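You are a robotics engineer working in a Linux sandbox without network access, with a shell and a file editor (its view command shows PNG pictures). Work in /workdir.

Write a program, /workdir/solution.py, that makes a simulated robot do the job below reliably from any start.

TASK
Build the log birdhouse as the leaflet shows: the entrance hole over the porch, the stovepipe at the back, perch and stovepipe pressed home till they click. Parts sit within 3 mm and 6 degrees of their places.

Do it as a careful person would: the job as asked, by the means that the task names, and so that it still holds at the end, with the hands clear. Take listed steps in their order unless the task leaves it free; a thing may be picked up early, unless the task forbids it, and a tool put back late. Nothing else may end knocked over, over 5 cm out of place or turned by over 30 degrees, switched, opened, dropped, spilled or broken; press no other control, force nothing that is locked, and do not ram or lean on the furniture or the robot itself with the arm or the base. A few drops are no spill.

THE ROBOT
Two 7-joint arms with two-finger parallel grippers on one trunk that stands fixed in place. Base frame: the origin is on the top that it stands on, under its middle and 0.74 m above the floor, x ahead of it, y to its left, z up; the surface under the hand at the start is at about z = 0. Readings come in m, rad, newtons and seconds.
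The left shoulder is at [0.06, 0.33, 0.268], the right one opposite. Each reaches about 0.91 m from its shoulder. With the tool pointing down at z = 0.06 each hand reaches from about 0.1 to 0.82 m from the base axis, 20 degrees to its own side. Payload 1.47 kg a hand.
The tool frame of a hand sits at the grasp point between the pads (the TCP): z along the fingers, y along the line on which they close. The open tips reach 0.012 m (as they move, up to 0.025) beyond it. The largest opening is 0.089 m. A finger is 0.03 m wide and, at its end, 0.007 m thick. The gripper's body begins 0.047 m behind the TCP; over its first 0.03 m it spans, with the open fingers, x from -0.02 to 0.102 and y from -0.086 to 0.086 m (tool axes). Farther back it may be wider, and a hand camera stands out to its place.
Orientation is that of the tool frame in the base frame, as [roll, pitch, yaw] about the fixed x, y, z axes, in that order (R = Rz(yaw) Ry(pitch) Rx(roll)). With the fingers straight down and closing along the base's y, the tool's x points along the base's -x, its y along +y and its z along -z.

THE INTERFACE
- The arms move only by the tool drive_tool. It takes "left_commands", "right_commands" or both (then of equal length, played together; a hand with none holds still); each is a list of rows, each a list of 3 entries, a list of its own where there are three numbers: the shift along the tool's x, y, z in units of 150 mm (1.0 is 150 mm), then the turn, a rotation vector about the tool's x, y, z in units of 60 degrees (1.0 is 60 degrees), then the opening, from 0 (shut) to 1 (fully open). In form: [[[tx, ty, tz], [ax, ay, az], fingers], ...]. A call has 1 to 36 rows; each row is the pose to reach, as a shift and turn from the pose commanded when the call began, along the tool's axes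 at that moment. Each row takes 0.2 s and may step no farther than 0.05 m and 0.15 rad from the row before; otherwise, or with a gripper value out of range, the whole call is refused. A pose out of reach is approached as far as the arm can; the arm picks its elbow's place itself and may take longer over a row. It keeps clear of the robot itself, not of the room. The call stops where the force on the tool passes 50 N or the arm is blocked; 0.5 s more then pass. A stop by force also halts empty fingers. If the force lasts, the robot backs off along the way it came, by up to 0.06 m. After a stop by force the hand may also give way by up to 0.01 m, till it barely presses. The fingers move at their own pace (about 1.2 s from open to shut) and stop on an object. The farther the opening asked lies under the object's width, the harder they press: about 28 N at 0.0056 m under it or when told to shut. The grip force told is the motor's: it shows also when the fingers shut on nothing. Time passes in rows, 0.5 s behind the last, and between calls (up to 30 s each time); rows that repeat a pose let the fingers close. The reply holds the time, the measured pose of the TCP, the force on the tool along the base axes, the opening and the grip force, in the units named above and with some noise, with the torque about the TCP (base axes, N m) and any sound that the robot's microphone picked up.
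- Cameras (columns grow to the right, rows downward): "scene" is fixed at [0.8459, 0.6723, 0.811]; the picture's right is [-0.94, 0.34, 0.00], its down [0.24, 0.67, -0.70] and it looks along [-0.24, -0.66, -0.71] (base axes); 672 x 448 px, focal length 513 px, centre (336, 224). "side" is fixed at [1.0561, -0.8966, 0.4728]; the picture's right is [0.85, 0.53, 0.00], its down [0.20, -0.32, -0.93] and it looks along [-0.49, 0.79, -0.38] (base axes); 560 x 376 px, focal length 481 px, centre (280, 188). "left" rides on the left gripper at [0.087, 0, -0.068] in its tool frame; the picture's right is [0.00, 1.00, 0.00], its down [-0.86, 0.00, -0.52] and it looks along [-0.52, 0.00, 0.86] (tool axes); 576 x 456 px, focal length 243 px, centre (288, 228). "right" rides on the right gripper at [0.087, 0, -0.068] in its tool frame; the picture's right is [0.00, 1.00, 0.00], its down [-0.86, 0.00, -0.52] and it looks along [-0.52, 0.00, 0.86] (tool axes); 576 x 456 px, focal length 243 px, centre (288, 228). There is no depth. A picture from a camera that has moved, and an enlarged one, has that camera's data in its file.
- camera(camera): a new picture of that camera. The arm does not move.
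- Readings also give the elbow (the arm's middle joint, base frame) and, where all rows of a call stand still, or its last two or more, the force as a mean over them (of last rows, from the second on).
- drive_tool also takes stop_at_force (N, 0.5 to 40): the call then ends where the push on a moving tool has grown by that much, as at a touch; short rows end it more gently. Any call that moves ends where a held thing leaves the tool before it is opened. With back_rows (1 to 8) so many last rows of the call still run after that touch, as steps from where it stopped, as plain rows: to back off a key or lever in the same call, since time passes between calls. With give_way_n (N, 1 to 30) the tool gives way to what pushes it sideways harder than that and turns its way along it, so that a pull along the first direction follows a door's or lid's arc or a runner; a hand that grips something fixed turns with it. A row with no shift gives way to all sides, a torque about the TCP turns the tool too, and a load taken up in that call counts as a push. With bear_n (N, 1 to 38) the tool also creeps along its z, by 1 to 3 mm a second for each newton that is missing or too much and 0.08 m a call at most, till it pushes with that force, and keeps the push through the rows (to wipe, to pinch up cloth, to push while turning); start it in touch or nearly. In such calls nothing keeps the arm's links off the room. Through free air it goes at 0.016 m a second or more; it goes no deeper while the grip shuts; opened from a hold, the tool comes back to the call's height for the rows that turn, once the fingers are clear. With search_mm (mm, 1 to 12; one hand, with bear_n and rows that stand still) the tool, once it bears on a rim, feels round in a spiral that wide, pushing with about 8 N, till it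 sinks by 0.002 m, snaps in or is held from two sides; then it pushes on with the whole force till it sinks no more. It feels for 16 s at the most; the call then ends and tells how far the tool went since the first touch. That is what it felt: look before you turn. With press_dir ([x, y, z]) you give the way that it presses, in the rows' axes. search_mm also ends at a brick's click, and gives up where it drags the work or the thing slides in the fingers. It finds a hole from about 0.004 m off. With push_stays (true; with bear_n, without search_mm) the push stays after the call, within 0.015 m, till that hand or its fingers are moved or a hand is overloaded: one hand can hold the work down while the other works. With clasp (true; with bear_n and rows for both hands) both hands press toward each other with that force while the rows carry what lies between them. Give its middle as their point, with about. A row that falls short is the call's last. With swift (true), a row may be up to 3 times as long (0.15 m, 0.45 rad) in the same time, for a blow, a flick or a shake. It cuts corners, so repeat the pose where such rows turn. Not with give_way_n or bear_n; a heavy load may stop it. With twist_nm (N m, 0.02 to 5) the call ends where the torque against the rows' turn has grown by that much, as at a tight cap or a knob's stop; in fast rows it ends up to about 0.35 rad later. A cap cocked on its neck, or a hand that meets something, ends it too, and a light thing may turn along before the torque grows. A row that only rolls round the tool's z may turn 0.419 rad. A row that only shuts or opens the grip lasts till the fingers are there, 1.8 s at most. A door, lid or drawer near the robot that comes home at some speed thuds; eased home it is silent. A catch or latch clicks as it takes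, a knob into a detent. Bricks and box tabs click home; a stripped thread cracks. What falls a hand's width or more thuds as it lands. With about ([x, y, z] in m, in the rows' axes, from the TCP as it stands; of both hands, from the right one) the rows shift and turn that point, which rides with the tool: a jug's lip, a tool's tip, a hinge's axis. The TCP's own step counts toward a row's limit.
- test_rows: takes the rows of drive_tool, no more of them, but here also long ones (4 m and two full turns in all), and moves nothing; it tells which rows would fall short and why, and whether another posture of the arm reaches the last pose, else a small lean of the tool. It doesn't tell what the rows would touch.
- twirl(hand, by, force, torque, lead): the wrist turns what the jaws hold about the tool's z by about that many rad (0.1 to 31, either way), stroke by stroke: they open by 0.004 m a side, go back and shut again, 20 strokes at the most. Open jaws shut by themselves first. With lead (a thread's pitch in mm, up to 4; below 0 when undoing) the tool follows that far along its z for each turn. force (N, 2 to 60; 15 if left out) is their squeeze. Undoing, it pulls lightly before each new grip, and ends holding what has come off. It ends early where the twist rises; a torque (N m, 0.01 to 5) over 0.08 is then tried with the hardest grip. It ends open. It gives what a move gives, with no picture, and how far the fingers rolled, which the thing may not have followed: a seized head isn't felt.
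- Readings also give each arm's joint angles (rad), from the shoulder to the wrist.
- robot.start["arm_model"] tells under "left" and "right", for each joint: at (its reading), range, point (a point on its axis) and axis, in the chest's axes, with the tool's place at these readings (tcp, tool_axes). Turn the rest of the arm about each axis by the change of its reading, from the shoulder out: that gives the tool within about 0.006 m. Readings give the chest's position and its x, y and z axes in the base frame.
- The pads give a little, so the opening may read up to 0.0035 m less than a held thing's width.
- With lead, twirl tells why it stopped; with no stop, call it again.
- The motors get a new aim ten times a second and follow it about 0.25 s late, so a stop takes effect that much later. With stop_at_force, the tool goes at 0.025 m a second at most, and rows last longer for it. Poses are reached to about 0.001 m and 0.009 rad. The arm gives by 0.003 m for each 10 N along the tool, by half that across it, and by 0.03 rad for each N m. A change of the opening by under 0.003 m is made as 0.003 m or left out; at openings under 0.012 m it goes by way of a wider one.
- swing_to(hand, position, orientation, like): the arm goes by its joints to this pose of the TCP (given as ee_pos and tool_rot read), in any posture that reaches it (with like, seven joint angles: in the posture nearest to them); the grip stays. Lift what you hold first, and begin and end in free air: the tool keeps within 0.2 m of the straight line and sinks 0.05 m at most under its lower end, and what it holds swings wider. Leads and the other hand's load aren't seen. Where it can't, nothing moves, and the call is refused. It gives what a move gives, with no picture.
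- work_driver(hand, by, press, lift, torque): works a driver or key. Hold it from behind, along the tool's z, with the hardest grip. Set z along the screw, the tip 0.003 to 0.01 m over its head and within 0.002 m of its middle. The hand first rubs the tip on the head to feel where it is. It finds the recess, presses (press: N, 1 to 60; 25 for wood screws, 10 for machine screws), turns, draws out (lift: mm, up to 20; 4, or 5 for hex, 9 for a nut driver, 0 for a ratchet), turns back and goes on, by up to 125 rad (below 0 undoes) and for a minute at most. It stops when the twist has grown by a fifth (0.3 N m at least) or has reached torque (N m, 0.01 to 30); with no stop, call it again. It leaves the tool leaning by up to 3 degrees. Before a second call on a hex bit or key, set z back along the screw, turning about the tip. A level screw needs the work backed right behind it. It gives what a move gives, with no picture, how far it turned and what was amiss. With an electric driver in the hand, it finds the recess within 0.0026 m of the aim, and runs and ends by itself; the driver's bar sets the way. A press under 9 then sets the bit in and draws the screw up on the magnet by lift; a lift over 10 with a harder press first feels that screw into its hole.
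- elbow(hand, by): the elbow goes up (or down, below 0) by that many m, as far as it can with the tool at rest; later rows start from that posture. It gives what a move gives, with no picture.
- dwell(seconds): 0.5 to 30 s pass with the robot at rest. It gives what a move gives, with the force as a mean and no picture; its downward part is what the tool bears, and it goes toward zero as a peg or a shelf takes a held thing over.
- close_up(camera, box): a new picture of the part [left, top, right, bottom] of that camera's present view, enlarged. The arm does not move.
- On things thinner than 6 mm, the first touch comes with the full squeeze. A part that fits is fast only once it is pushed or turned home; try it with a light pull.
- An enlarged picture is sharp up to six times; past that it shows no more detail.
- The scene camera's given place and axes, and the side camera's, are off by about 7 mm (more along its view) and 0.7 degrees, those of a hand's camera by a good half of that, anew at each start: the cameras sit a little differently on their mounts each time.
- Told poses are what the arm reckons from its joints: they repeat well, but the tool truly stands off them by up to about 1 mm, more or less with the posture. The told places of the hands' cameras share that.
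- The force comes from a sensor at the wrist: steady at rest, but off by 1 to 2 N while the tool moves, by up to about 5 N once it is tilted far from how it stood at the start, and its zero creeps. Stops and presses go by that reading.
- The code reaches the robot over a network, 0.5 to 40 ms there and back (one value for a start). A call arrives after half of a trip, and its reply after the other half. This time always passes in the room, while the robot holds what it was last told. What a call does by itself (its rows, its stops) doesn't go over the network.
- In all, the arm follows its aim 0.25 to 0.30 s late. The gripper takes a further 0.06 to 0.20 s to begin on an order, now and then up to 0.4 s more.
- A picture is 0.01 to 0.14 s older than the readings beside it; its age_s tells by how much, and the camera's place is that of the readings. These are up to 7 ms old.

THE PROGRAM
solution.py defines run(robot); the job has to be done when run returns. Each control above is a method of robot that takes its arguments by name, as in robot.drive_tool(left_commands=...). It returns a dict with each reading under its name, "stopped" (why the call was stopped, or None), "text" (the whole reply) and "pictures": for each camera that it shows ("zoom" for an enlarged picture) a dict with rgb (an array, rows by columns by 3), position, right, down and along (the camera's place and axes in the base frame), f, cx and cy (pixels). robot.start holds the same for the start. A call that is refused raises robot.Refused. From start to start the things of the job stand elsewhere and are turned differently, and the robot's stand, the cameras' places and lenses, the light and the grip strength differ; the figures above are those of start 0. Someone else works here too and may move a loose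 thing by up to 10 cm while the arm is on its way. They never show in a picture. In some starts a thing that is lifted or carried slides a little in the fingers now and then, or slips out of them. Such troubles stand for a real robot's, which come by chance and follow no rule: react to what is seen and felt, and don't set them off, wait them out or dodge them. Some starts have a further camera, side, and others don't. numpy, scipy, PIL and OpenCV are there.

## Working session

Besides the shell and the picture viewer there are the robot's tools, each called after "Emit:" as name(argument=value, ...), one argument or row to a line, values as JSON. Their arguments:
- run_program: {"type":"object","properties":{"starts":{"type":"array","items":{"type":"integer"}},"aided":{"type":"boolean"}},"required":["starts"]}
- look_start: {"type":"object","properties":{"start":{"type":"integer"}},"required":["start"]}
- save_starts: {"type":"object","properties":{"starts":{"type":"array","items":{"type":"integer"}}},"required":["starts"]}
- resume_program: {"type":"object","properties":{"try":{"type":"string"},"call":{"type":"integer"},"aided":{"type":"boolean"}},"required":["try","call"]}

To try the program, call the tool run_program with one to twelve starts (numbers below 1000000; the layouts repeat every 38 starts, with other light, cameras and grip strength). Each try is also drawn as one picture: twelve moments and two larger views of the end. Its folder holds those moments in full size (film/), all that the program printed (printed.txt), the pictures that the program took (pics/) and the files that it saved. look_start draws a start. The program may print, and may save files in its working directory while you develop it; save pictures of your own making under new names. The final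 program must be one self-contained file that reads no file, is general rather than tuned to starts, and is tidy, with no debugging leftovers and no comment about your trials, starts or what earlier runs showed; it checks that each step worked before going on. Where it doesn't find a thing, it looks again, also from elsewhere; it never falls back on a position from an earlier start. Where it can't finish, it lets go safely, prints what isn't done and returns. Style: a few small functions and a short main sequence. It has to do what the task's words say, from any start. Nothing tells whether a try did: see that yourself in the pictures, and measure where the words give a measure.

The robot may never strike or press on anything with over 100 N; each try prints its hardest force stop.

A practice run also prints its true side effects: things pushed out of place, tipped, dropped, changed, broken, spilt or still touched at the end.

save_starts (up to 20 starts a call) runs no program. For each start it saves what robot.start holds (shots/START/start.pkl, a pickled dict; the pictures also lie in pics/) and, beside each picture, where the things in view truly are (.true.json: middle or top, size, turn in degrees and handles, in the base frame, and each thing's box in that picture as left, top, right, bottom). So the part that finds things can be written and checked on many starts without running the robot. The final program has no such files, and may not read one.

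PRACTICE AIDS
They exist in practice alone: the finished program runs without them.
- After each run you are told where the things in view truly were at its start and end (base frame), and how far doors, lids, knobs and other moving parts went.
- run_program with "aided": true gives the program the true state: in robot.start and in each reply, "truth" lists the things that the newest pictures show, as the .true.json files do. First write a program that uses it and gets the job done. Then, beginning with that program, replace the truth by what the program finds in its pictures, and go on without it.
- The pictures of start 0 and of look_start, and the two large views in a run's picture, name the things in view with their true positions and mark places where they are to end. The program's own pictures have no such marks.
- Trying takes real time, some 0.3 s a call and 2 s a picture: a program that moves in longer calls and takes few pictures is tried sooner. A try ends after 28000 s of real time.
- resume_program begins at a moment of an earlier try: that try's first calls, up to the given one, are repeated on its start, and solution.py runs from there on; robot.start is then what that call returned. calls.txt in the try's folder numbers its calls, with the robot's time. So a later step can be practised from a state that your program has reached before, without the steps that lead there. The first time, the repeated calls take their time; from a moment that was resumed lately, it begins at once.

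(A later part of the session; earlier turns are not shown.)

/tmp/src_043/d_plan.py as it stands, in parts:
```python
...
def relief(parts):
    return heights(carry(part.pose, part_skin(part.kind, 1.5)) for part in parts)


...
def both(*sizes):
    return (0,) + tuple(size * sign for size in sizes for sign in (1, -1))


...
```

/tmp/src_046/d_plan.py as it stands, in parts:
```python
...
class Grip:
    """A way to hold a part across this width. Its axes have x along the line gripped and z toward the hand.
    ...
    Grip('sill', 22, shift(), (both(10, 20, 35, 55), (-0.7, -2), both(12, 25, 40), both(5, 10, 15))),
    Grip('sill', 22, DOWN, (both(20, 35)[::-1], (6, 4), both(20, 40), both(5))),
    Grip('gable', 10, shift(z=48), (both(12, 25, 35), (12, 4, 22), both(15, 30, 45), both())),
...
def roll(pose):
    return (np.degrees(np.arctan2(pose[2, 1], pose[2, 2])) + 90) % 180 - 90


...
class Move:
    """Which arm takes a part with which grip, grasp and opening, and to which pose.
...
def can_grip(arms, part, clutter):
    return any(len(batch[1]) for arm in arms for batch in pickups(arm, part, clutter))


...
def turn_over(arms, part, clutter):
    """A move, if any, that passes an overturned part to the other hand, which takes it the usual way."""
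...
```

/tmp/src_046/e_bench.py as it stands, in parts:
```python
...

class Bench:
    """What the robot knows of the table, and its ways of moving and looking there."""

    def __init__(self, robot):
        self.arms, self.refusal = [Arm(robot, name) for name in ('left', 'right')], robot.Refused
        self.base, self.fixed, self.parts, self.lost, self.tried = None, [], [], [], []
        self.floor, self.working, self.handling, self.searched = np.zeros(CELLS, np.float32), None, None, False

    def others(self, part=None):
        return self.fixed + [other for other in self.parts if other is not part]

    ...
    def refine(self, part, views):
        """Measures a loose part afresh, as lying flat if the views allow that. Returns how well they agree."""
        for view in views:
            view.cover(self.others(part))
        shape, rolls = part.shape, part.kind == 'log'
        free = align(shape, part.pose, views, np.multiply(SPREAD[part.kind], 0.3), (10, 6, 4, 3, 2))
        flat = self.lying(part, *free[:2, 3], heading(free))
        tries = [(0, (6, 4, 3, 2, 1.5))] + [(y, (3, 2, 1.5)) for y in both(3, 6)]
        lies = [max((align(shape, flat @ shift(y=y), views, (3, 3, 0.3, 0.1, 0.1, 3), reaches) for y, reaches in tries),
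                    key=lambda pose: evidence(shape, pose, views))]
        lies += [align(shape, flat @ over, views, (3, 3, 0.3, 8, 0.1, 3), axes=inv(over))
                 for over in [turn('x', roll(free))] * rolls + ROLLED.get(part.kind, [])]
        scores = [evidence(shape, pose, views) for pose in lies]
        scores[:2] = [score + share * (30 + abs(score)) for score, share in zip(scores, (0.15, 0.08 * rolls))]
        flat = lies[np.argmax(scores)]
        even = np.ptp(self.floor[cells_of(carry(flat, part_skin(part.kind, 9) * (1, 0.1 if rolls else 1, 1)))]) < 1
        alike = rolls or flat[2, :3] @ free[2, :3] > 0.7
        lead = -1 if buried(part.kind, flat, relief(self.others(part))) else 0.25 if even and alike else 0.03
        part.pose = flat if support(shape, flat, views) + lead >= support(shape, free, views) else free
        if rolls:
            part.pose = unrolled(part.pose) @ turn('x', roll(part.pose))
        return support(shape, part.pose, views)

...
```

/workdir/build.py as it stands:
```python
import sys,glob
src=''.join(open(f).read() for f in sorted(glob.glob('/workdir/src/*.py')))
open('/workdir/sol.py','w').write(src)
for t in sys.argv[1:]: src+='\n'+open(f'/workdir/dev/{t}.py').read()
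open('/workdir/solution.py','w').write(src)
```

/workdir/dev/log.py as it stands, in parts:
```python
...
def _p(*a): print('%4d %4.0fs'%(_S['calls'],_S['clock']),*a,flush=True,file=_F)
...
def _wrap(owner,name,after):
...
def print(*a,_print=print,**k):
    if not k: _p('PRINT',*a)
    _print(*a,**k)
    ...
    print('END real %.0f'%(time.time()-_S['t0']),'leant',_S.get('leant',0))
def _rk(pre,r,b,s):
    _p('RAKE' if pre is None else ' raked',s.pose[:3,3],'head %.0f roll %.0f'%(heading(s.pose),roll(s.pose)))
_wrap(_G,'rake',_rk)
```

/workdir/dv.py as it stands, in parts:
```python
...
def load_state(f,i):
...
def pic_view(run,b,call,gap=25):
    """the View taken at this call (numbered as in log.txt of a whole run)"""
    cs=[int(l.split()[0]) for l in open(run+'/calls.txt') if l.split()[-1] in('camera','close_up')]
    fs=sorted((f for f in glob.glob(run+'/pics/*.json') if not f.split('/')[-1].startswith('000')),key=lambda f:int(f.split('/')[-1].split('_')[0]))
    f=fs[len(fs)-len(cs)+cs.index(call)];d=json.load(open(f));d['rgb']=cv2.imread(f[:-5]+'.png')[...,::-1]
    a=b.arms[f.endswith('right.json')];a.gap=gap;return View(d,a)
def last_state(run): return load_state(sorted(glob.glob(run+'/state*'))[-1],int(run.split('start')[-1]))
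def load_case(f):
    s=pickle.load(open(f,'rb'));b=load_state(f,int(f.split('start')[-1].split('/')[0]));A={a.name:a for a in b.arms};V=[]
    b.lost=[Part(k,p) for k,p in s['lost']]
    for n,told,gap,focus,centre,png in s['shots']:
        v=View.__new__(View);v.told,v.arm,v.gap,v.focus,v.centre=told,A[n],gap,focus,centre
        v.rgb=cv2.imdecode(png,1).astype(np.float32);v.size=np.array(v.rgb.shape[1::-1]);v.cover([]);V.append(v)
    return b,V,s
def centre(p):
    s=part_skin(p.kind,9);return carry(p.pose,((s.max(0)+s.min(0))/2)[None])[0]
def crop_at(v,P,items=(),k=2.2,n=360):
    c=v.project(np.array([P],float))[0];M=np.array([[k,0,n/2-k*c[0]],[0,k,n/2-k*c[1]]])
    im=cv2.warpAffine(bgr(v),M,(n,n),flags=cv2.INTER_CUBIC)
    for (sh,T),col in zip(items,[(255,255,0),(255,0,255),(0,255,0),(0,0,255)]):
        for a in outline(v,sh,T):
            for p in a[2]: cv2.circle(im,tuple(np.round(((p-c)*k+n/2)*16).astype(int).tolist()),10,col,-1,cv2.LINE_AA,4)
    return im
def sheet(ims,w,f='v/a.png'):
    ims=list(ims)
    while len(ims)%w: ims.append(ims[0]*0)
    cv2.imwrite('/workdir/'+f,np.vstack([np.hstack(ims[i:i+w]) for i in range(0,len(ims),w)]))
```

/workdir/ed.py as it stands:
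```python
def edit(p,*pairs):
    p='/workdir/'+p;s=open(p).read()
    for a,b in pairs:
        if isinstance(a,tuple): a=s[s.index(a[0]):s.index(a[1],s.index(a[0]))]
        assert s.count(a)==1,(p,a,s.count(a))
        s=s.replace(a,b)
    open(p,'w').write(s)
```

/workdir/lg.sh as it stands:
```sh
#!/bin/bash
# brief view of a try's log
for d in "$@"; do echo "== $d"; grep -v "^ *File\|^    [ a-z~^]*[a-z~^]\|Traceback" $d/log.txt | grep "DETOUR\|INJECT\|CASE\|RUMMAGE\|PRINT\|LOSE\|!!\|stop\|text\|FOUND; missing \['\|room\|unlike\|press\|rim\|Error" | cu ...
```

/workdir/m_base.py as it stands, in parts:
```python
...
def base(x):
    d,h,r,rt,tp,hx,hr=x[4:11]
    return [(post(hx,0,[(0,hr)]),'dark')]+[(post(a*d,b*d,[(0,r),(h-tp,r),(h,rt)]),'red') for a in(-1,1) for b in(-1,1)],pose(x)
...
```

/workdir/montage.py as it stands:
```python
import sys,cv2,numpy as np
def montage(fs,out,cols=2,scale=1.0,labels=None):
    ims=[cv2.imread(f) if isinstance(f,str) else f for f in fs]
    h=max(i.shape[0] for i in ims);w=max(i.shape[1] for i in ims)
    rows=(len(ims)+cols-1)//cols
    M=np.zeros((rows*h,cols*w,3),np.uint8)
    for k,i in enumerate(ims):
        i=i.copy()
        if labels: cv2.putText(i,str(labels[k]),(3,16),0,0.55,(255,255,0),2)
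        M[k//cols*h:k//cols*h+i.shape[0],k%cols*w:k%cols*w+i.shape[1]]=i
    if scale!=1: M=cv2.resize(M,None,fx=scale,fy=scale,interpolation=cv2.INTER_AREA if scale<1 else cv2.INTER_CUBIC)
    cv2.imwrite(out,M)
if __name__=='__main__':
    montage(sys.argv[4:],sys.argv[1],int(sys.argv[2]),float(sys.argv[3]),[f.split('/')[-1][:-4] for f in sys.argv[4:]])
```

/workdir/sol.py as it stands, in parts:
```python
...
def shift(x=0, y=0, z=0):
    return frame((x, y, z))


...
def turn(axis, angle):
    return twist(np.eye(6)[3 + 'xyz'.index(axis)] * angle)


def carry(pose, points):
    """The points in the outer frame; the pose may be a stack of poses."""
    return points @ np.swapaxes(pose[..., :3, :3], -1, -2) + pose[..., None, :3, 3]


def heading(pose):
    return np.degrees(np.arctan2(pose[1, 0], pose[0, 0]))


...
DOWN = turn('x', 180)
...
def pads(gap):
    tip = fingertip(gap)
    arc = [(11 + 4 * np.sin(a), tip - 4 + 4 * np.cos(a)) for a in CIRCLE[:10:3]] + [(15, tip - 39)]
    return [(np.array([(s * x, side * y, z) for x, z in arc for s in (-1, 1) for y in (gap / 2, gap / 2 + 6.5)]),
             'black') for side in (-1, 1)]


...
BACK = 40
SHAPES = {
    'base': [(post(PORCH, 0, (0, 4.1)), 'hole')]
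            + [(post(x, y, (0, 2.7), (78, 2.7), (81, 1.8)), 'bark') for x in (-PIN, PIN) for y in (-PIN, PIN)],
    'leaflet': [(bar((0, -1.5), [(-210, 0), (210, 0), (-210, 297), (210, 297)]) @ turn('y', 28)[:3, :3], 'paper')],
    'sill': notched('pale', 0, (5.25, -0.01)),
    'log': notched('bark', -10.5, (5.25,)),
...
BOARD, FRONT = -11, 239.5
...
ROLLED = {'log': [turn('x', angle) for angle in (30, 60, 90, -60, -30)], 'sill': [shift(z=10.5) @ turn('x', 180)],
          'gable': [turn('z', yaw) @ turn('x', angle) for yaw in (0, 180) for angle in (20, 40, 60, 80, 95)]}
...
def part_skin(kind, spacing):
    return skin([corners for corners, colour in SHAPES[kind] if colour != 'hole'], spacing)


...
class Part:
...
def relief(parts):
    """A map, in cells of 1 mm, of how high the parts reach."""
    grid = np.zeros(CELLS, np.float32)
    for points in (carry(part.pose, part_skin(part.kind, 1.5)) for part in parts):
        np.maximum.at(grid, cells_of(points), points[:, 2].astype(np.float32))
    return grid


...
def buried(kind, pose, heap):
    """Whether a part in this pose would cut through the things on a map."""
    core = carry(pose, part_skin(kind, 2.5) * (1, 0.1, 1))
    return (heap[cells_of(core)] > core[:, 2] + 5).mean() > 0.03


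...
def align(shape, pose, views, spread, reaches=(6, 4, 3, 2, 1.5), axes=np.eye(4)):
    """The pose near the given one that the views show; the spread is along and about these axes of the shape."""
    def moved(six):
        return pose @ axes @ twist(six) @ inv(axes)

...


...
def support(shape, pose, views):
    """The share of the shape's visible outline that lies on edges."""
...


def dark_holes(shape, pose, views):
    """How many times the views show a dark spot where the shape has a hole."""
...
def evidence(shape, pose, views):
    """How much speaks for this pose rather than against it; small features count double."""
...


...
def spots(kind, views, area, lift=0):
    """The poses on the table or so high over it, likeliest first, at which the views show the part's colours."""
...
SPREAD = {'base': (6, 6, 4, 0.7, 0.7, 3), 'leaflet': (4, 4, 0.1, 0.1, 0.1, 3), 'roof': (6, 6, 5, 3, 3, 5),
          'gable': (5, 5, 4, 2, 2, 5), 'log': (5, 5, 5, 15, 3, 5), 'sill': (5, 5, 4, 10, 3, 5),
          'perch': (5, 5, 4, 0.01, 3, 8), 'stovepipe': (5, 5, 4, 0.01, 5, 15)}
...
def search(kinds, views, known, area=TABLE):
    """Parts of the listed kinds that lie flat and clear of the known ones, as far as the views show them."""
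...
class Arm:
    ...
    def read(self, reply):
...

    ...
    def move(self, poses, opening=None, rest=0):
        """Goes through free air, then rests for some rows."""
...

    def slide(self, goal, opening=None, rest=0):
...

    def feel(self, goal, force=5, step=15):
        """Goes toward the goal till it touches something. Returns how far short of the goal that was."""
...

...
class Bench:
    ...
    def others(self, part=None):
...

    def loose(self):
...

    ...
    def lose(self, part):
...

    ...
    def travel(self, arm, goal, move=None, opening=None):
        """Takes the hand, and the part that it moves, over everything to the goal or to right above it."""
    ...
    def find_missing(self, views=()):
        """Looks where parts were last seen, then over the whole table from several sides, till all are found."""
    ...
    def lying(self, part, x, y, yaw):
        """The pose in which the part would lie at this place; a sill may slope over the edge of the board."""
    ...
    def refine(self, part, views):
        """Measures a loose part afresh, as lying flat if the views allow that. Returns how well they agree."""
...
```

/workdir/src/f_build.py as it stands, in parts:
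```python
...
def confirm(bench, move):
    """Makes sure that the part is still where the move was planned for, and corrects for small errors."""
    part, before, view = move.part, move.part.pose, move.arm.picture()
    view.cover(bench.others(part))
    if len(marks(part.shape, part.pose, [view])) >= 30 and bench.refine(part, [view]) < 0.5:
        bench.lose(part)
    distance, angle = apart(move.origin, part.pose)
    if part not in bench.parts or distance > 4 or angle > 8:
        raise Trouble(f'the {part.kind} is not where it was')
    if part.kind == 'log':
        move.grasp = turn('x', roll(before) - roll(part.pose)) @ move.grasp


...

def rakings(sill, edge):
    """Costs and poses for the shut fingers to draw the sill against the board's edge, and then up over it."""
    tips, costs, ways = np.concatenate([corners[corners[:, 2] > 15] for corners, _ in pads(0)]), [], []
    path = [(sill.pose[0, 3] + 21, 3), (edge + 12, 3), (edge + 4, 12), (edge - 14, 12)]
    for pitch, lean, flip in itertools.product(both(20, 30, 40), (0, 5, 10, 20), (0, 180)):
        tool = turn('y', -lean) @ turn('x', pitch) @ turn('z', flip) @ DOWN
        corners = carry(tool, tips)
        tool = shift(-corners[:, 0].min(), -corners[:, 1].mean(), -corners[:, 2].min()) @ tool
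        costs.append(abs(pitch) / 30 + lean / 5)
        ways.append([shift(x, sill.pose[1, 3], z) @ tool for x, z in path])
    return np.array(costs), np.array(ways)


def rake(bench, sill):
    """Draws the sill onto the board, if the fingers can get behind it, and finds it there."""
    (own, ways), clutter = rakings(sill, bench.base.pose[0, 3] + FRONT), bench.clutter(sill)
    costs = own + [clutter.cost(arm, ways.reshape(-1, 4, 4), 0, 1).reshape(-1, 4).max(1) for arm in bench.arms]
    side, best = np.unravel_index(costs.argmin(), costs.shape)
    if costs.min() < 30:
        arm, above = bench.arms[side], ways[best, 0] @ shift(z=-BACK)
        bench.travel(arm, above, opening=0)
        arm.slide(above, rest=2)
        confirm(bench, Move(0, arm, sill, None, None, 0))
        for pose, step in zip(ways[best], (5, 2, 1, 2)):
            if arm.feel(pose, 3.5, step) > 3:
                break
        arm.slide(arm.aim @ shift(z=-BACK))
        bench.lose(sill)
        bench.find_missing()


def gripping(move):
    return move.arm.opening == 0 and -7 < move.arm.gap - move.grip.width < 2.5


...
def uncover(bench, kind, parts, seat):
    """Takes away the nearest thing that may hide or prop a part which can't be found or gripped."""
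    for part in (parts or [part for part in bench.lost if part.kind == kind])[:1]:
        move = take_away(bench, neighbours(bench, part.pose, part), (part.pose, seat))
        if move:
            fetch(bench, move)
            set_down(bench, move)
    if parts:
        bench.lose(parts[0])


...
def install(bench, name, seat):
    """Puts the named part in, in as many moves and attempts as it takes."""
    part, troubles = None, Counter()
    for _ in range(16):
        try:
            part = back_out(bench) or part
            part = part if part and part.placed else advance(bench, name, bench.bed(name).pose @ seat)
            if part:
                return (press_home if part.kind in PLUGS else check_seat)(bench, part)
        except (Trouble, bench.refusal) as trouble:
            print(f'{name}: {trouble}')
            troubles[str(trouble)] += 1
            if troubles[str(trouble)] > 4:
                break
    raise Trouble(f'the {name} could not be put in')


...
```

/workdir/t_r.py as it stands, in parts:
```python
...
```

View /workdir/v/a.png

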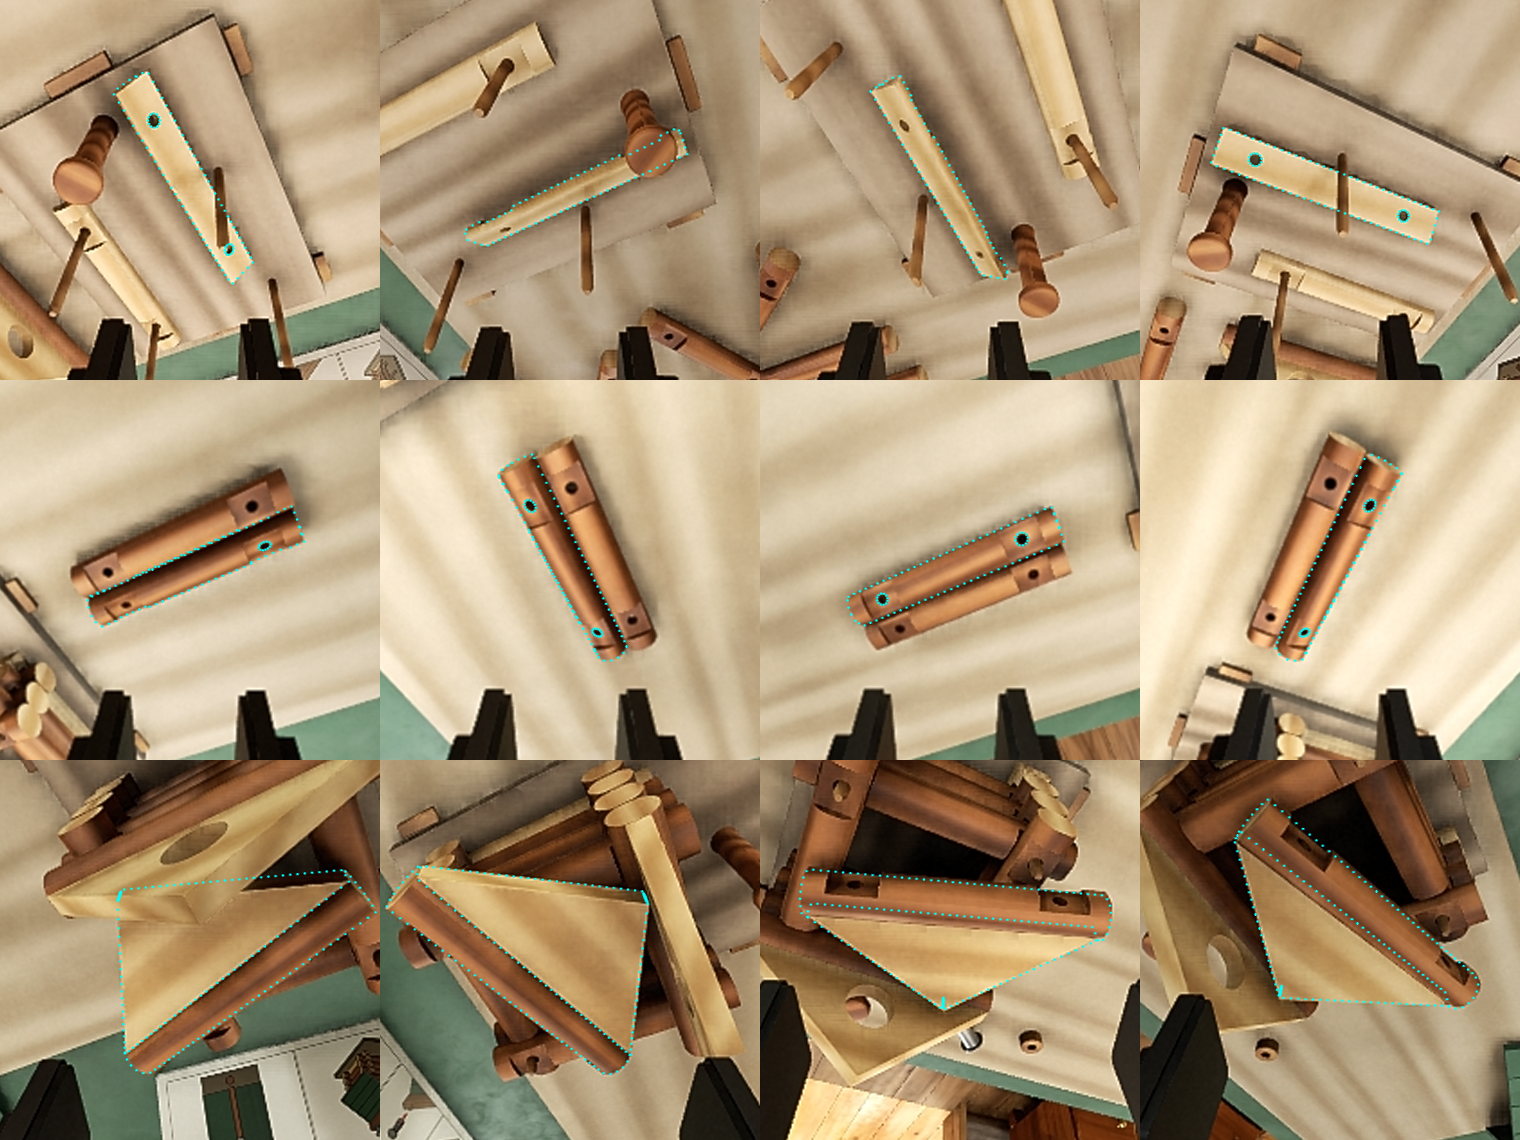

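```bash
cd /workdir && python3 - <<'E'
from ed import edit
edit('src/f_build.py',(('def rakings(sill, edge):','def gripping('),'''def rakings(bench, sill):
    """The path that draws the sill against the board's edge, and then up over it."""
    (x, y), edge = sill.pose[:2, 3], bench.base.pose[0, 3] + FRONT
    return [[shift(x + 21, y, 3), shift(edge + 12, y, 3), shift(edge + 4, y, 12), shift(edge - 14, y, 12)]]


def shoves(bench, part):
    """The straight paths along which the part can be pushed to where a hand could grip it."""
    points, clutter, paths = carry(part.pose, part_skin(part.kind, 2.5)), bench.clutter(part), []
    heap = np.maximum(bench.floor, relief(bench.others(part)))
    for yaw, length in itertools.product(range(0, 360, 90), (40, 70)):
        line = shift(*points.mean(0)) @ turn('z', heading(part.pose) + yaw)
        met = carry(inv(line), points)
        met = met[np.abs(met[:, 1]) < 7]
        start = line @ shift(met[:, 0].max(), 0, met[met[:, 0] > met[:, 0].max() - 3, 2].mean() - 3)
        poses = [line @ shift(-x) @ inv(line) @ part.pose for x in range(10, length + 1, 10)]
        if (poses[-1][0, 3] < 700 and not any(buried(part.kind, pose, heap) for pose in poses)
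                and can_grip(bench.arms, Part(part.kind, poses[-1]), clutter)):
            paths.append([start @ shift(x) for x in np.linspace(8, -length, 4)])
    return paths


def pushers():
    """Costs and poses of a shut hand, reckoned from the corner of its fingertips that leads toward -x."""
    tips, costs, tools = np.concatenate([corners[corners[:, 2] > 15] for corners, _ in pads(0)]), [], []
    for pitch, lean, flip in itertools.product(both(20, 30, 40), both(5, 10, 20), (0, 180)):
        tool = turn('y', lean) @ turn('x', pitch) @ turn('z', flip) @ DOWN
        corners = carry(tool, tips)
        costs.append(abs(pitch) / 30 + abs(lean) / 5)
        tools.append(shift(-corners[:, 0].min(), -corners[:, 1].mean(), -corners[:, 2].min()) @ tool)
    return np.array(costs), np.array(tools)


def push(bench, part, paths):
    """Pushes the part along the handiest of the paths and finds it again. Returns whether any of them served."""
    (own, tools), clutter, choices = pushers(), bench.clutter(part), []
    for path, arm in itertools.product(paths, bench.arms):
        costs = own + np.max([clutter.cost(arm, pose @ tools, 0, 1) for pose in path], 0)
        choices.append((costs.min(), arm, np.array(path) @ tools[costs.argmin()]))
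    cost, arm, way = min(choices, key=lambda choice: choice[0], default=(np.inf, None, None))
    if cost < 30:
        bench.travel(arm, way[0] @ shift(z=-BACK), opening=0)
        arm.slide(way[0] @ shift(z=-BACK), rest=2)
        confirm(bench, Move(0, arm, part, None, None, 0))
        for pose, step in zip(way, (5, 2, 1, 2)):
            if arm.feel(pose, 3.5, step) > 3:
                break
        arm.slide(arm.aim @ shift(z=-BACK))
        bench.lose(part)
        bench.find_missing()
    return cost < 30


'''),
("            rake(bench, sill)","            push(bench, sill, rakings(bench, sill))"),
('''    """Takes away the nearest thing that may hide or prop a part which can't be found or gripped."""
''','''    """Pushes a part that can't be gripped into the open, or else takes away what may hide or prop it."""
    if any(push(bench, part, shoves(bench, part)) for part in parts if not can_grip(bench.arms, part, bench.clutter(part))):
        return
'''),
("    for _ in range(16):\n        try:","    for _ in range(24):\n        try:"),("troubles[str(trouble)] > 4","troubles[str(trouble)] > 5"),
("if part.kind == 'log':\n        move.grasp = turn","if part.kind == 'log' and move.grip:\n        move.grasp = turn"))
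edit('src/d_plan.py',("Grip('sill', 22, DOWN, (both(20, 35)[::-1], (6, 4), both(20, 40), both(5))),","Grip('sill', 22, DOWN, ((-35, 35, -20, 20, -55, 55, 0), (6, 4), both(20, 40), both(5, 10, 15))),"))
edit('dev/log.py',(("def _rk(","_wrap(_G,'rake'"),"""def _rk(pre,r,b,s,paths):
    _p('PUSH' if pre is None else ' pushed',s.kind,s.pose[:3,3],'head %.0f roll %.0f'%(heading(s.pose),roll(s.pose)),len(paths),r)
"""),("_wrap(_G,'rake'","_wrap(_G,'push'"))
E
sed -i 's/DETOUR\\|INJECT/PUSH\\|pushed\\|DETOUR\\|INJECT/' lg.sh
python3 build.py log; cat > t_s.py <<'E'
from dv import *
for f in sys.argv[1:]:
    b,V,s=load_case(f)
    for k,T in s['found']:
        p=Part(k,T);b.parts.append(p)
    t=time.time();print(f,p.kind,centre(p),'can grip',can_grip(b.arms,p,b.clutter(p)),'over',p.overturned)
    if p.overturned:
        m=turn_over(b.arms,p,b.clutter(p));print(' turn over',m and (m.cost,m.grasp[:3,3]))
    P=shoves(b,p);print(' paths',[(q[0][:3,3].round().tolist(),q[-1][:3,3].round().tolist()) for q in P],'%.1f'%(time.time()-t))
    own,tools=pushers();c=b.clutter(p)
    for path in P:
        print('  ',[round(float((own+np.max([c.cost(a,x@tools,0,1) for x in path],0)).min()),1) for a in b.arms])
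    print('%.1f'%(time.time()-t))
E
python3 t_s.py runs/048_start51/case0373.pkl runs/048_start53/case0674.pkl runs/048_start54/case0752.pkl runs/048_start54/case0680.pkl
```

```text
runs/048_start51/case0373.pkl sill [511.88 -79.89  27.24] can grip True over True
 turn over (np.float64(17.957295069520896), array([-35.  ,  -5.4 , -20.15]))
 paths [([590.0, -78.0, 25.0], [542.0, -80.0, 25.0]), ([590.0, -78.0, 25.0], [512.0, -81.0, 25.0]), ([434.0, -83.0, 26.0], [482.0, -82.0, 26.0]), ([434.0, -83.0, 26.0], [512.0, -81.0, 26.0])] 10.8
   [inf, 1.1]
   [inf, inf]
   [inf, inf]
   [inf, inf]
12.4
runs/048_start53/case0674.pkl log [ 541.86 -198.91   19.72] can grip False over False
 paths [([541.0, -121.0, 17.0], [542.0, -169.0, 17.0]), ([541.0, -121.0, 17.0], [542.0, -199.0, 17.0]), ([542.0, -277.0, 17.0], [542.0, -229.0, 17.0]), ([561.0, -199.0, 18.0], [513.0, -199.0, 18.0]), ([561.0, -199.0, 18.0], [483.0, -199.0, 18.0])] 6.2
   [3.2, 6.4]
   [inf, 6.4]
   [inf, 6.2]
   [inf, inf]
   [inf, inf]
7.6
runs/048_start54/case0752.pkl gable [470.18  78.55 108.55] can grip False over True
 turn over None
 paths [([483.0, 1.0, 104.0], [468.0, 46.0, 104.0]), ([483.0, 1.0, 104.0], [458.0, 74.0, 104.0]), ([515.0, 94.0, 108.0], [469.0, 78.0, 108.0]), ([515.0, 94.0, 108.0], [441.0, 68.0, 108.0])] 0.7
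   [1.1, 2.3]
   [1.2, 2.3]
   [inf, inf]
   [inf, inf]
2.3
runs/048_start54/case0680.pkl gable [482.24  76.94 123.81] can grip True over False
 paths [([464.0, 154.0, 104.0], [472.0, 76.0, 104.0]), ([480.0, -2.0, 104.0], [475.0, 46.0, 104.0]), ([480.0, -2.0, 104.0], [472.0, 76.0, 104.0]), ([524.0, 81.0, 140.0], [477.0, 76.0, 140.0]), ([524.0, 81.0, 140.0], [447.0, 73.0, 140.0])] 1.1
   [0.2, 0.1]
   [1.1, 1.4]
   [1.2, 1.4]
   [5.0, inf]
   [4.0, inf]
3.2
```

```bash
cd /workdir && python3 - <<'E'
from ed import edit
edit('src/f_build.py',(" for part in parts if not can_grip(bench.arms, part, bench.clutter(part))):"," for part in parts):"))
E
python3 build.py log; cp sol.py /tmp/sol_before.py
cat > t_l.py <<'E'
# roll estimates of logs from single close views, from perturbed starts
from dv import *
import re
def cases(run):
    b=last_state(run);out=[];cur=None
    ref=0
    for l in open(run+'/log.txt'):
        if 'REFUSED' in l: ref+=1
        m=re.search(r'(FETCH|DETOUR) log (\w+) .* at \[(.*?)\].* open (\S+)',l)
        if m: cur=(m[2],np.array(m[3].split(),float),float(m[4]))
        elif 'FETCH' in l or 'DETOUR' in l or 'LOSE' in l: cur=None
        m=re.search(r'^\s*(\d+).* refine log sup (\S+) .* z (\S+) roll (\S+)',l)
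        if m and cur: out.append((int(m[1])-ref,cur,float(m[4])))
    return b,out
if __name__=='__main__':
    run='runs/048_start46';b,C=cases(run);b.parts=[];rng=np.random.default_rng(0)
    T={296:(402,-127.5,90,0),303:(402,-127.5,90,0),604:(560,-92,None,30),607:(560,-92,None,30),610:(560,-92,None,30),616:(560,-92,None,30),643:(402,-127.5,90,0),649:(402,-127.5,90,0)}
    for call,(x,y,yaw,r) in T.items():
        v=pic_view(run,b,call,32);res=[];t=time.time()
        if yaw is None: yaw=float(sys.argv[1]) if len(sys.argv)>1 else 0
        for r0 in(0,0,30,55,-30,90):
            p=Part('log',shift(x+rng.normal()*1.5,y+rng.normal()*1.5,19.8)@turn('z',yaw)@turn('x',r0));s=b.refine(p,[v]);res.append('%4.0f/%.2f'%(roll(p.pose),s))
        print(call,*res,p.pose[:3,3],'%.0f'%heading(p.pose),'%.1fs'%((time.time()-t)/6))
E
python3 - <<'E'
from dv import *
b=load_state('runs/048_start46/state0600.pkl',46)
for p in b.loose(): print(p.kind,p.pose[:3,3],heading(p.pose),roll(p.pose))
E
```

```text
roof [419.25 470.69   6.08] -54.94255307380077 -0.15397357853113647
gable [432.29 260.46  19.58] 6.127225268573926 -0.0026204643829856877
gable [465.69 185.58  19.6 ] -0.008463000165497253 -0.0011001498623244288
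stovepipe [587.08 177.61  15.39] -66.06002789392514 -0.023316323956976248
log [ 402.36 -125.44   19.76] 89.86912966183802 57.7093642807576
log [560.   -90.    19.78] 180.0 55.0
```

```bash
cd /workdir && python3 t_l.py 180
```

```text
296   -0/0.92   32/0.85   32/0.85   44/0.84   -0/0.93   32/0.86 [ 401.58 -126.13   19.74] 90 0.3s
303    0/0.85    0/0.85   58/0.85   58/0.85   58/0.85   58/0.85 [ 402.36 -125.45   19.76] 90 0.2s
604   51/0.76   51/0.77   51/0.77   48/0.78   52/0.76   52/0.76 [560.2  -93.4   19.77] 180 0.2s
607   29/0.73   29/0.73   30/0.75   48/0.70   30/0.74   30/0.74 [560.24 -93.69  19.76] 180 0.2s
610   29/0.66   29/0.66   29/0.66   46/0.59   29/0.66   29/0.66 [560.26 -93.6   19.77] -180 0.2s
616   55/0.58   31/0.63   31/0.63   -0/0.55   54/0.59   54/0.59 [560.07 -93.31  19.77] -180 0.2s
643   -0/0.90   -0/0.89   50/0.87   50/0.88   -0/0.90   -0/0.89 [ 401.91 -128.37   19.77] 90 0.2s
649    0/0.98    0/0.98    0/0.98    0/0.98    0/0.98    0/0.98 [ 401.72 -128.36   19.74] 90 0.2s
```

```bash
cd /workdir && python3 - <<'E'
from dv import *
run='runs/048_start46';b=last_state(run);b.parts=[];ims=[]
for call in(604,607,616):
    v=pic_view(run,b,call,32)
    for r in(30,52):
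        T=align(SHAPES['log'],shift(560.2,-93.5,19.8)@turn('z',180)@turn('x',r),[v],(1,1,.2,.1,.1,1),(3,2,1.5))
        print(call,r,T[:3,3],'%.2f'%support(SHAPES['log'],T,[v]),'%.1f'%evidence(SHAPES['log'],T,[v]),dark_holes(SHAPES['log'],T,[v]))
        ims.append(crop_at(v,(570,-93,20),[(SHAPES['log'],T)],k=2.6,n=520))
sheet([ims[i] for i in(0,2,4,1,3,5)],3)
E
```

```text
604 30 [560.25 -93.48  19.77] 0.65 42.1 1.4636513
604 52 [560.23 -93.37  19.64] 0.74 55.7 1.2714382
607 30 [560.19 -93.7   19.9 ] 0.74 41.3 0.22184502
607 52 [560.15 -93.69  20.  ] 0.62 35.1 1.5542257
616 30 [560.04 -93.42  19.74] 0.63 34.1 1.1332712
616 52 [560.02 -93.37  19.63] 0.61 47.8 1.7407202
```

View /workdir/v/a.png

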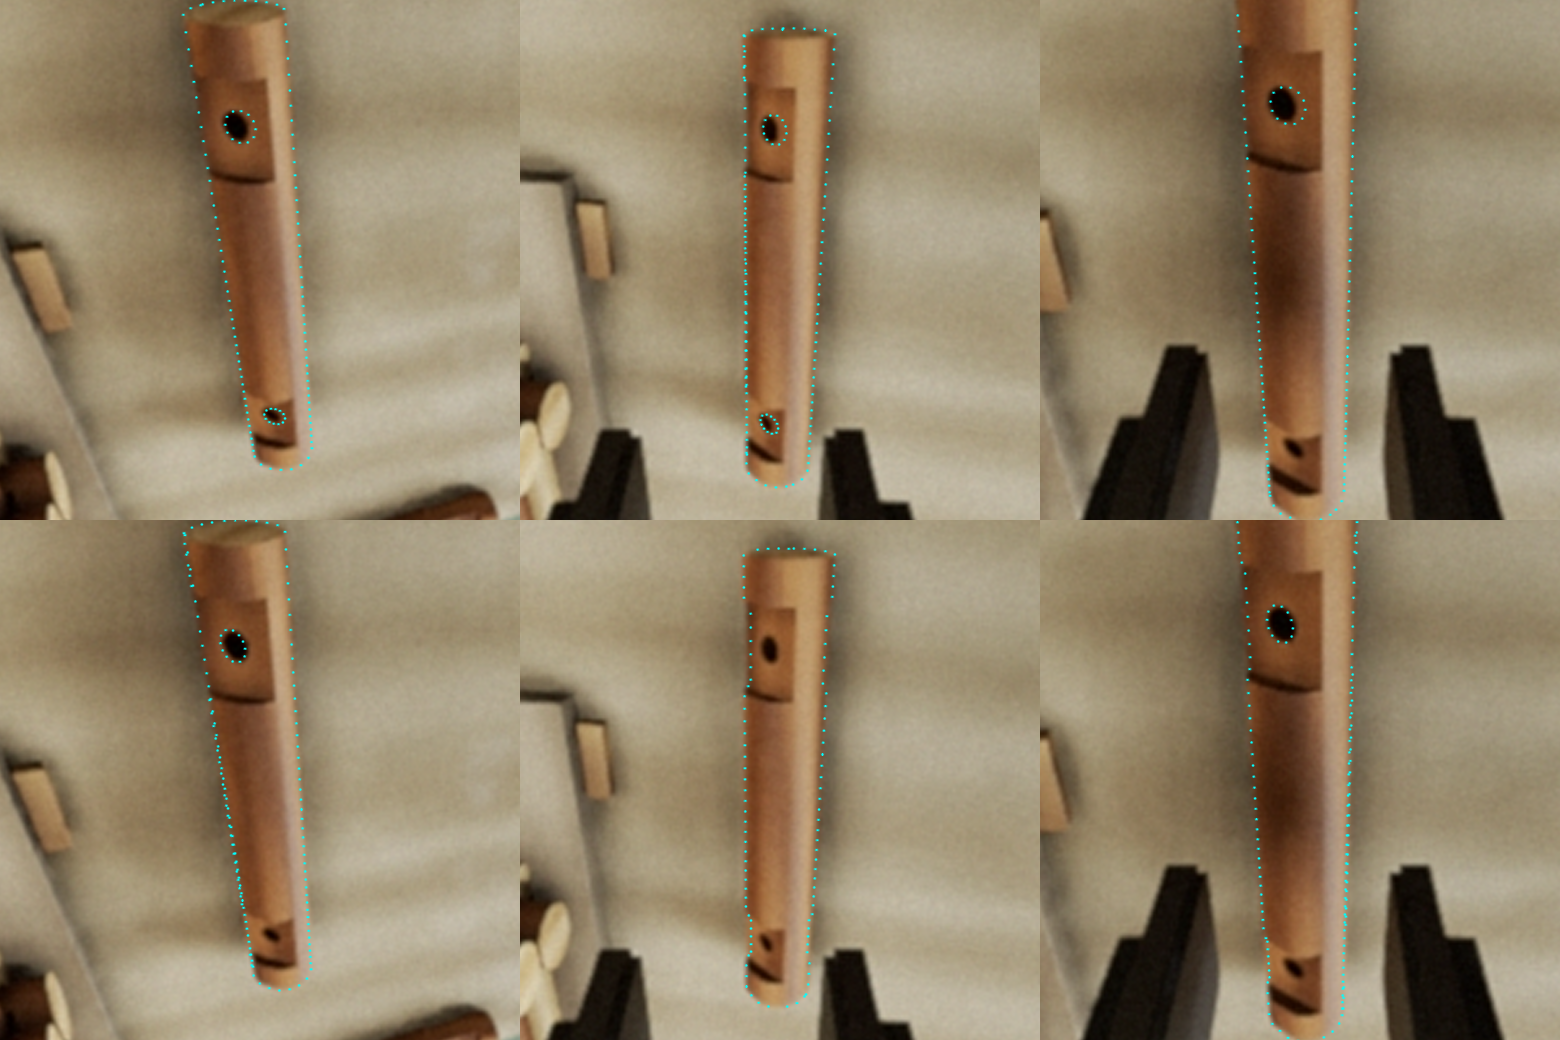

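```bash
cd /workdir && python3 - <<'E'
from ed import edit
edit('src/e_bench.py',(("        tries = [(0, (6, 4","        flat = lies[np.argmax"),'''        tries = [(0, 0, (6, 4, 3, 2, 1.5))] + [(x, y, (3, 2, 1.5)) for x, y in NEARBY]
        lies = [max((align(shape, flat @ shift(x, y), views, (3, 3, 0.3, 0.1, 0.1, 3), reaches)
                     for x, y, reaches in tries), key=lambda pose: evidence(shape, pose, views))]
        overs = ROLLED.get(part.kind, [])
        if rolls:
            overs = [turn('x', roll(part.pose)), hole_to_eye(shape, flat, views)] + overs
        lies += [align(shape, flat @ over, views, (3, 3, 0.3, 8, 0.1, 3), (4, 3, 2, 1.5), inv(over)) for over in overs]
        scores = [evidence(shape, pose, views) + 15 * dark_holes(shape, pose, views) for pose in lies]
        scores[:2] = [score + share * (30 + abs(score)) for score, share in zip(scores, (0.15, 0.08 * rolls))]
'''),("\n\nclass Bench:","""NEARBY = [(x, 0) for x in both(3)] + [(0, y) for y in both(3, 6)[1:]]


def hole_to_eye(shape, pose, views):
    \"\"\"The shift along a log and the roll that put its holes on the darkest spots.\"\"\"
    overs = [shift(x) @ turn('x', angle) for x in both(2, 4) for angle in both(*range(10, 90, 10))]
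    return max(overs, key=lambda over: dark_holes(shape, pose @ over, views))


class Bench:"""))
E
python3 build.py log; python3 t_l.py 180
```

```text
296   -0/0.92   -0/0.92   -0/0.93   -0/0.92   -0/0.93   -0/0.93 [ 401.54 -128.61   19.67] 90 0.4s
303    0/0.85    0/0.85    0/0.85    0/0.85    0/0.85    0/0.85 [ 402.33 -128.51   19.69] 90 0.3s
604   43/0.73   43/0.72   43/0.73   49/0.76   43/0.72   51/0.76 [560.18 -93.38  19.77] 180 0.3s
607   38/0.70   38/0.69   38/0.70   48/0.72   38/0.69   30/0.74 [560.22 -93.67  19.77] 180 0.3s
610   40/0.64   40/0.65   40/0.65   46/0.59   40/0.65   57/0.58 [560.23 -93.59  19.77] -180 0.2s
616   40/0.74   40/0.73   40/0.73   -0/0.55   40/0.73   40/0.73 [560.02 -93.29  19.75] -180 0.3s
643   -0/0.90   -0/0.89   -0/0.90   -0/0.88   -0/0.90   -0/0.89 [ 401.91 -128.37   19.77] 90 0.3s
649    0/0.98    0/0.98    0/0.98    0/0.98    0/0.98    0/0.98 [ 401.73 -128.43   19.75] 90 0.3s
```

```bash
cd /workdir && python3 - <<'E'
from dv import *
run='runs/048_start46';b=last_state(run);b.parts=[];v=pic_view(run,b,616,32);sh=SHAPES['log'];rng=np.random.default_rng(1)
for k in range(12):
    p=Part('log',shift(560+rng.normal()*2,-93+rng.normal()*2,19.8)@turn('z',180)@turn('x',55));T=p.pose
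    free=align(sh,T,[v],np.multiply(SPREAD['log'],.3),(10,6,4,3,2));fl=b.lying(p,*free[:2,3],heading(free))
    h=hole_to_eye(sh,fl,[v]);s=b.refine(p,[v])
    print(T[:2,3],free[:3,3],'%.0f %.0f'%(heading(free),roll(free)),'seed',h[0,3],'%.0f'%roll(h),'%.2f'%dark_holes(sh,fl@h,[v]),'->',p.pose[:3,3],'%.0f %.2f'%(roll(p.pose),s))
E
```

```text
[560.69 -91.36] [560.07 -93.24  19.7 ] -180 54 seed 0.0 40 2.00 -> [560.04 -93.32  19.76] 47 0.71
[560.66 -95.61] [560.01 -93.36  19.62] -180 54 seed 0.0 40 2.00 -> [560.02 -93.29  19.75] 40 0.73
[561.81 -92.11] [560.5  -93.25  19.85] -180 54 seed 0.0 40 2.00 -> [560.05 -93.33  19.76] 48 0.70
[558.93 -91.84] [559.1  -93.3   19.38] -180 54 seed -2.0 40 1.63 -> [560.04 -93.29  19.75] 40 0.73
[560.73 -92.41] [560.07 -93.27  19.68] -180 54 seed 0.0 40 2.00 -> [560.04 -93.33  19.76] 47 0.70
[560.06 -91.91] [559.94 -93.29  19.63] -180 54 seed 0.0 40 2.00 -> [560.04 -93.33  19.76] 47 0.70
[558.53 -93.33] [559.02 -93.35  19.29] -180 54 seed -2.0 40 1.64 -> [560.   -93.32  19.76] 47 0.70
[559.04 -91.8 ] [559.14 -93.28  19.4 ] -180 54 seed -2.0 40 1.59 -> [560.02 -93.32  19.76] 47 0.70
[560.08 -93.58] [559.94 -93.35  19.63] -180 54 seed 0.0 40 2.00 -> [560.04 -93.32  19.76] 47 0.70
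[558.44 -93.51] [559.   -93.36  19.28] -180 54 seed -2.0 40 1.66 -> [560.   -93.32  19.76] 47 0.70
[560.02 -93.55] [559.92 -93.36  19.62] -180 54 seed 0.0 40 2.00 -> [560.03 -93.33  19.77] 47 0.69
[562.59 -90.99] [562.18 -93.15  20.19] -180 54 seed 2.0 40 2.00 -> [560.03 -93.29  19.75] 40 0.74
```

```bash
cd /workdir && cat > t_l2.py <<'E'
from t_l import *
import os
if len(sys.argv)>2: exec(open(sys.argv[2]).read())
rng=np.random.default_rng(0);bad=n=0
for run in sorted(glob.glob('runs/'+sys.argv[1])):
    try: b,C=cases(run)
    except Exception as e: continue
    st=sorted(glob.glob(run+'/state*'))[0];b0=load_state(st,int(run.split('start')[-1]));b.parts=[];out=[]
    for call,(arm,at,op),r in C:
        q=min((p for p in b0.parts if p.kind=='log'),key=lambda p:norm(p.pose[:3,3]-at))
        if norm(q.pose[:3,3]-at)>3 or abs(roll(q.pose))>3: continue
        try: v=pic_view(run,b,call,op)
        except Exception: continue
        p=Part('log',shift(*rng.normal(size=2)*1.5)@q.pose);s=Bench.refine(b,p,[v]);n+=1
        if s>.5 and abs(roll(p.pose))>8: bad+=1;out.append((call,round(roll(p.pose)),round(s,2),r))
    print(run,len(C),out,flush=True)
print(bad,n)
E
(python3 t_l2.py '04[2368]*' > /tmp/new.txt &  python3 t_l2.py '04[2368]*' /tmp/sol_before.py > /tmp/old.txt; wait); grep -v "\[\]" /tmp/old.txt; echo; grep -v "\[\]" /tmp/new.txt
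```

```text
runs/046_start50 23 [(515, 33, np.float64(0.85), -0.0)]
runs/048_start46 29 [(232, -28, np.float64(0.84), -0.0), (261, 31, np.float64(0.81), -0.0)]
runs/048_start54 27 [(215, 51, np.float64(0.81), 0.0), (345, 53, np.float64(0.77), 0.0)]
5 117

0 117
```

```bash
cd /workdir && cat t_f.py | head -30; (timeout 560 python3 t_f.py 0 4 9 16 > /tmp/f.txt 2>&1 & timeout 560 python3 t_r.py runs/048_start4*/case*.pkl runs/048_start53/case0[2-5]*.pkl runs/048_start54/case0[2-6]*.pkl runs/046_start48/case*.pkl > /tmp/r.txt 2>&1; wait); cut -c1-220 /tmp/f.txt; cut -c1-200 /tmp/r.txt
```

```text
from dv import *
def offline(i):
    base,arms,V=calibrated(i)
    views=[v for k,vs in V.items() if k[1]!='calibz' for v in vs]
    class Rb: start=pickle.load(open(f'/workdir/shots/{i}/start.pkl','rb'));Refused=KeyError
    b=Bench(Rb);b.arms=list(arms.values());b.base=Part('base',base)
    leaflet=Part('leaflet',fit('leaflet',spots('leaflet',views,((220,380),(-150,150)))[0][1],views))
    b.floor,b.fixed=ground(b.base),[b.base,leaflet];b.scan=lambda *a:[]
    return b,views
if __name__=='__main__':
  for i in [int(a) for a in sys.argv[1:]] or STARTS:
    t=time.time();b,views=offline(i);b.find_missing(views)
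    pickle.dump(dict(base=b.base.pose,fixed=[(p.kind,p.pose) for p in b.fixed],parts=[(p.kind,p.pose,p.placed) for p in b.parts],working=None,
            arms={x.name:(x.lens,x.offset,x.board_colour,x.aim,x.opening,x.gap) for x in b.arms},views=[]),open(f'v/state{i}.pkl','wb'))
    print(i,'%.0fs'%(time.time()-t),b.missing(),[(p.kind[:2],*(p.pose[:3,3]-b.base.pose[:3,3]*(1,1,0)).round().astype(int).tolist(),round(np.degrees(np.arctan2(p.pose[1,0],p.pose[0,0])))) for p in b.parts if p.kind in PLUGS],[round(roll(p.pose)) for p in b.parts if p.kind in('log','sill')],flush=True)
0 70s [] [('pe', 28, 246, 16, -108), ('st', 196, 180, 15, 102)] [0, 0, 0, 0, 0, 0, 0, 0, 0, 0, 0, -3, 18, 0]
Traceback (most recent call last):
  File "<string>", line 794, in swing
AttributeError: type object 'Rb' has no attribute 'swing_to'

During handling of the above exception, another exception occurred:

Traceback (most recent call last):
  File "/workdir/t_f.py", line 12, in <module>
    t=time.time();b,views=offline(i);b.find_missing(views)
                                     ~~~~~~~~~~~~~~^^^^^^^
  File "<string>", line 1136, in find_missing
  File "<string>", line 1143, in inspect
  File "<string>", line 1114, in look
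  File "<string>", line 1093, in travel
  File "<string>", line 812, in cross
  File "<string>", line 812, in <genexpr>
  File "<string>", line 797, in swing
AttributeError: type object 'Rb' has no attribute 'Refused'
048_start46/case0156 3 13s [] [('sill', 627, 65, 14, 92, 0, '0.88')] | truth [('l log', 626, 64, 14, 92.0, 0)]
048_start46/case0273 4 13s [] [('log', 402, -128, 20, 90, 0, '0.81')] | truth [('d log', 401, -129, 20, 90.0, 0)]
048_start46/case0401 4 10s [] [('log', 555, 14, 31, 106, 87, '0.73')] | truth [('d log', 555, 12, 32, 106.0, 90)]
048_start46/case0628 4 13s [] [('log', 536, -129, 20, 9, 85, '0.81')] | truth [('d log', 535, -130, 20, -171.0, 90)]
048_start53/case0222 3 12s [] [('sill', 676, 30, 14, 92, 0, '0.76')] | truth [('l log', 675, 30, 14, 92.0, 0)]
048_start53/case0269 4 14s [] [('log', 542, -199, 20, 91, 26, '0.89')] | truth [('d log', 540, -199, 21, 90.0, 155)]
048_start53/case0361 4 13s [] [('log', 449, 24, 52, 166, 1, '0.88')] | truth [('d log', 447, 24, 53, -15.0, 0)]
048_start53/case0502 4 12s [] [('log', 434, -154, 20, 167, 88, '0.89')] | truth [('d log', 432, -154, 20, 166.0, 90)]
048_start54/case0243 4 13s [] [('log', 471, -156, 20, 81, 0, '0.90')] | truth [('d log', 470, -156, 20, 81.0, 0)]
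048_start54/case0331 4 13s [] [('log', 374, -143, 19, 55, 43, '0.94')] | truth [('d log', 373, -143, 20, -126.0, 46)]
048_start54/case0384 4 11s [] [('log', 323, -54, 11, 114, 43, '0.94')] | truth [('d log', 322, -54, 11, 114.0, 138)]
048_start54/case0444 4 13s [] [('log', 465, 55, 69, 171, 0, '0.84')] | truth [('d log', 465, 55, 70, 170.0, 0)]
048_start54/case0680 4 17s [] [('gable', 482, 77, 124, 96, 54, '0.82')] | truth [('gable', 518, 50, 128, -90.0, 10), ('gable', 481, 76, 125, -85.0, 53)]
048_start54/case0692 4 26s [] [('gable', 480, 76, 127, 93, 61, '0.62')] | truth [('gable', 518, 50, 128, -90.0, 10), ('gable', 481, 76, 125, -85.0, 53)]
046_start48/case0262 4 13s [] [('log', 455, -35, 52, 16, 2, '0.84')] | truth [('d log', 454, -35, 53, 16.0, 180)]
046_start48/case0324 4 12s [] [('log', 489, -189, 19, 16, 42, '0.94')] | truth [('d log', 488, -188, 20, 16.0, 138)]
046_start48/case0432 4 13s [] [('log', 408, -246, 20, 26, 0, '0.96')] | truth [('d log', 407, -246, 20, -154.0, 0)]
046_start48/case0535 4 13s [] [('log', 470, -182, 20, 155, 0, '0.95')] | truth [('d log', 469, -182, 20, -25.0, 0)]
046_start48/case0614 4 12s [] [('log', 555, -249, 20, 25, 0, '0.94')] | truth [('d log', 554, -249, 20, -155.0, 180)]
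046_start48/case0759 4 3s [] [('stovepipe', 581, 277, 18, -37, 7, '0.93')] | truth [('stovepipe', 581.0, 277.0, 18.0)]
```

```bash
cd /workdir && sed -i 's/b.scan=lambda \*a:\[\]$/b.scan=lambda *a:[];b.look=lambda *a,**k:None/' t_f.py && (timeout 500 python3 t_f.py 4 9 > /tmp/f.txt 2>&1 & timeout 500 python3 t_f.py 16 11 > /tmp/g.txt 2>&1; wait); cut -c1-220 /tmp/f.txt /tmp/g.txt; awk 'length>120' src/*.py; python3 build.py log drop
```

```text
4 123s [] [('pe', 143, 192, 16, 119), ('st', 115, 394, 15, -16)] [0, 0, 0, 0, 0, 0, 0, 0, 0, 0, 0, 0, 0, 13]
9 57s [] [('pe', 83, 341, 16, -15), ('st', 159, 404, 15, -61)] [0, 0, 0, 0, 0, 0, 0, 0, 0, 0, 0, 0, 13, 0]
16 69s [] [('pe', 133, 302, 16, 109), ('st', 169, 112, 15, 51)] [0, 0, 0, 0, 0, 0, -3, 0, 0, 4, 0, 0, 0, 0]
11 65s [] [('pe', 151, 168, 16, -151), ('st', 165, 152, 15, 34)] [0, 0, 0, 0, 0, 0, 0, 0, 0, 0, 0, 0, 0, 0]
```

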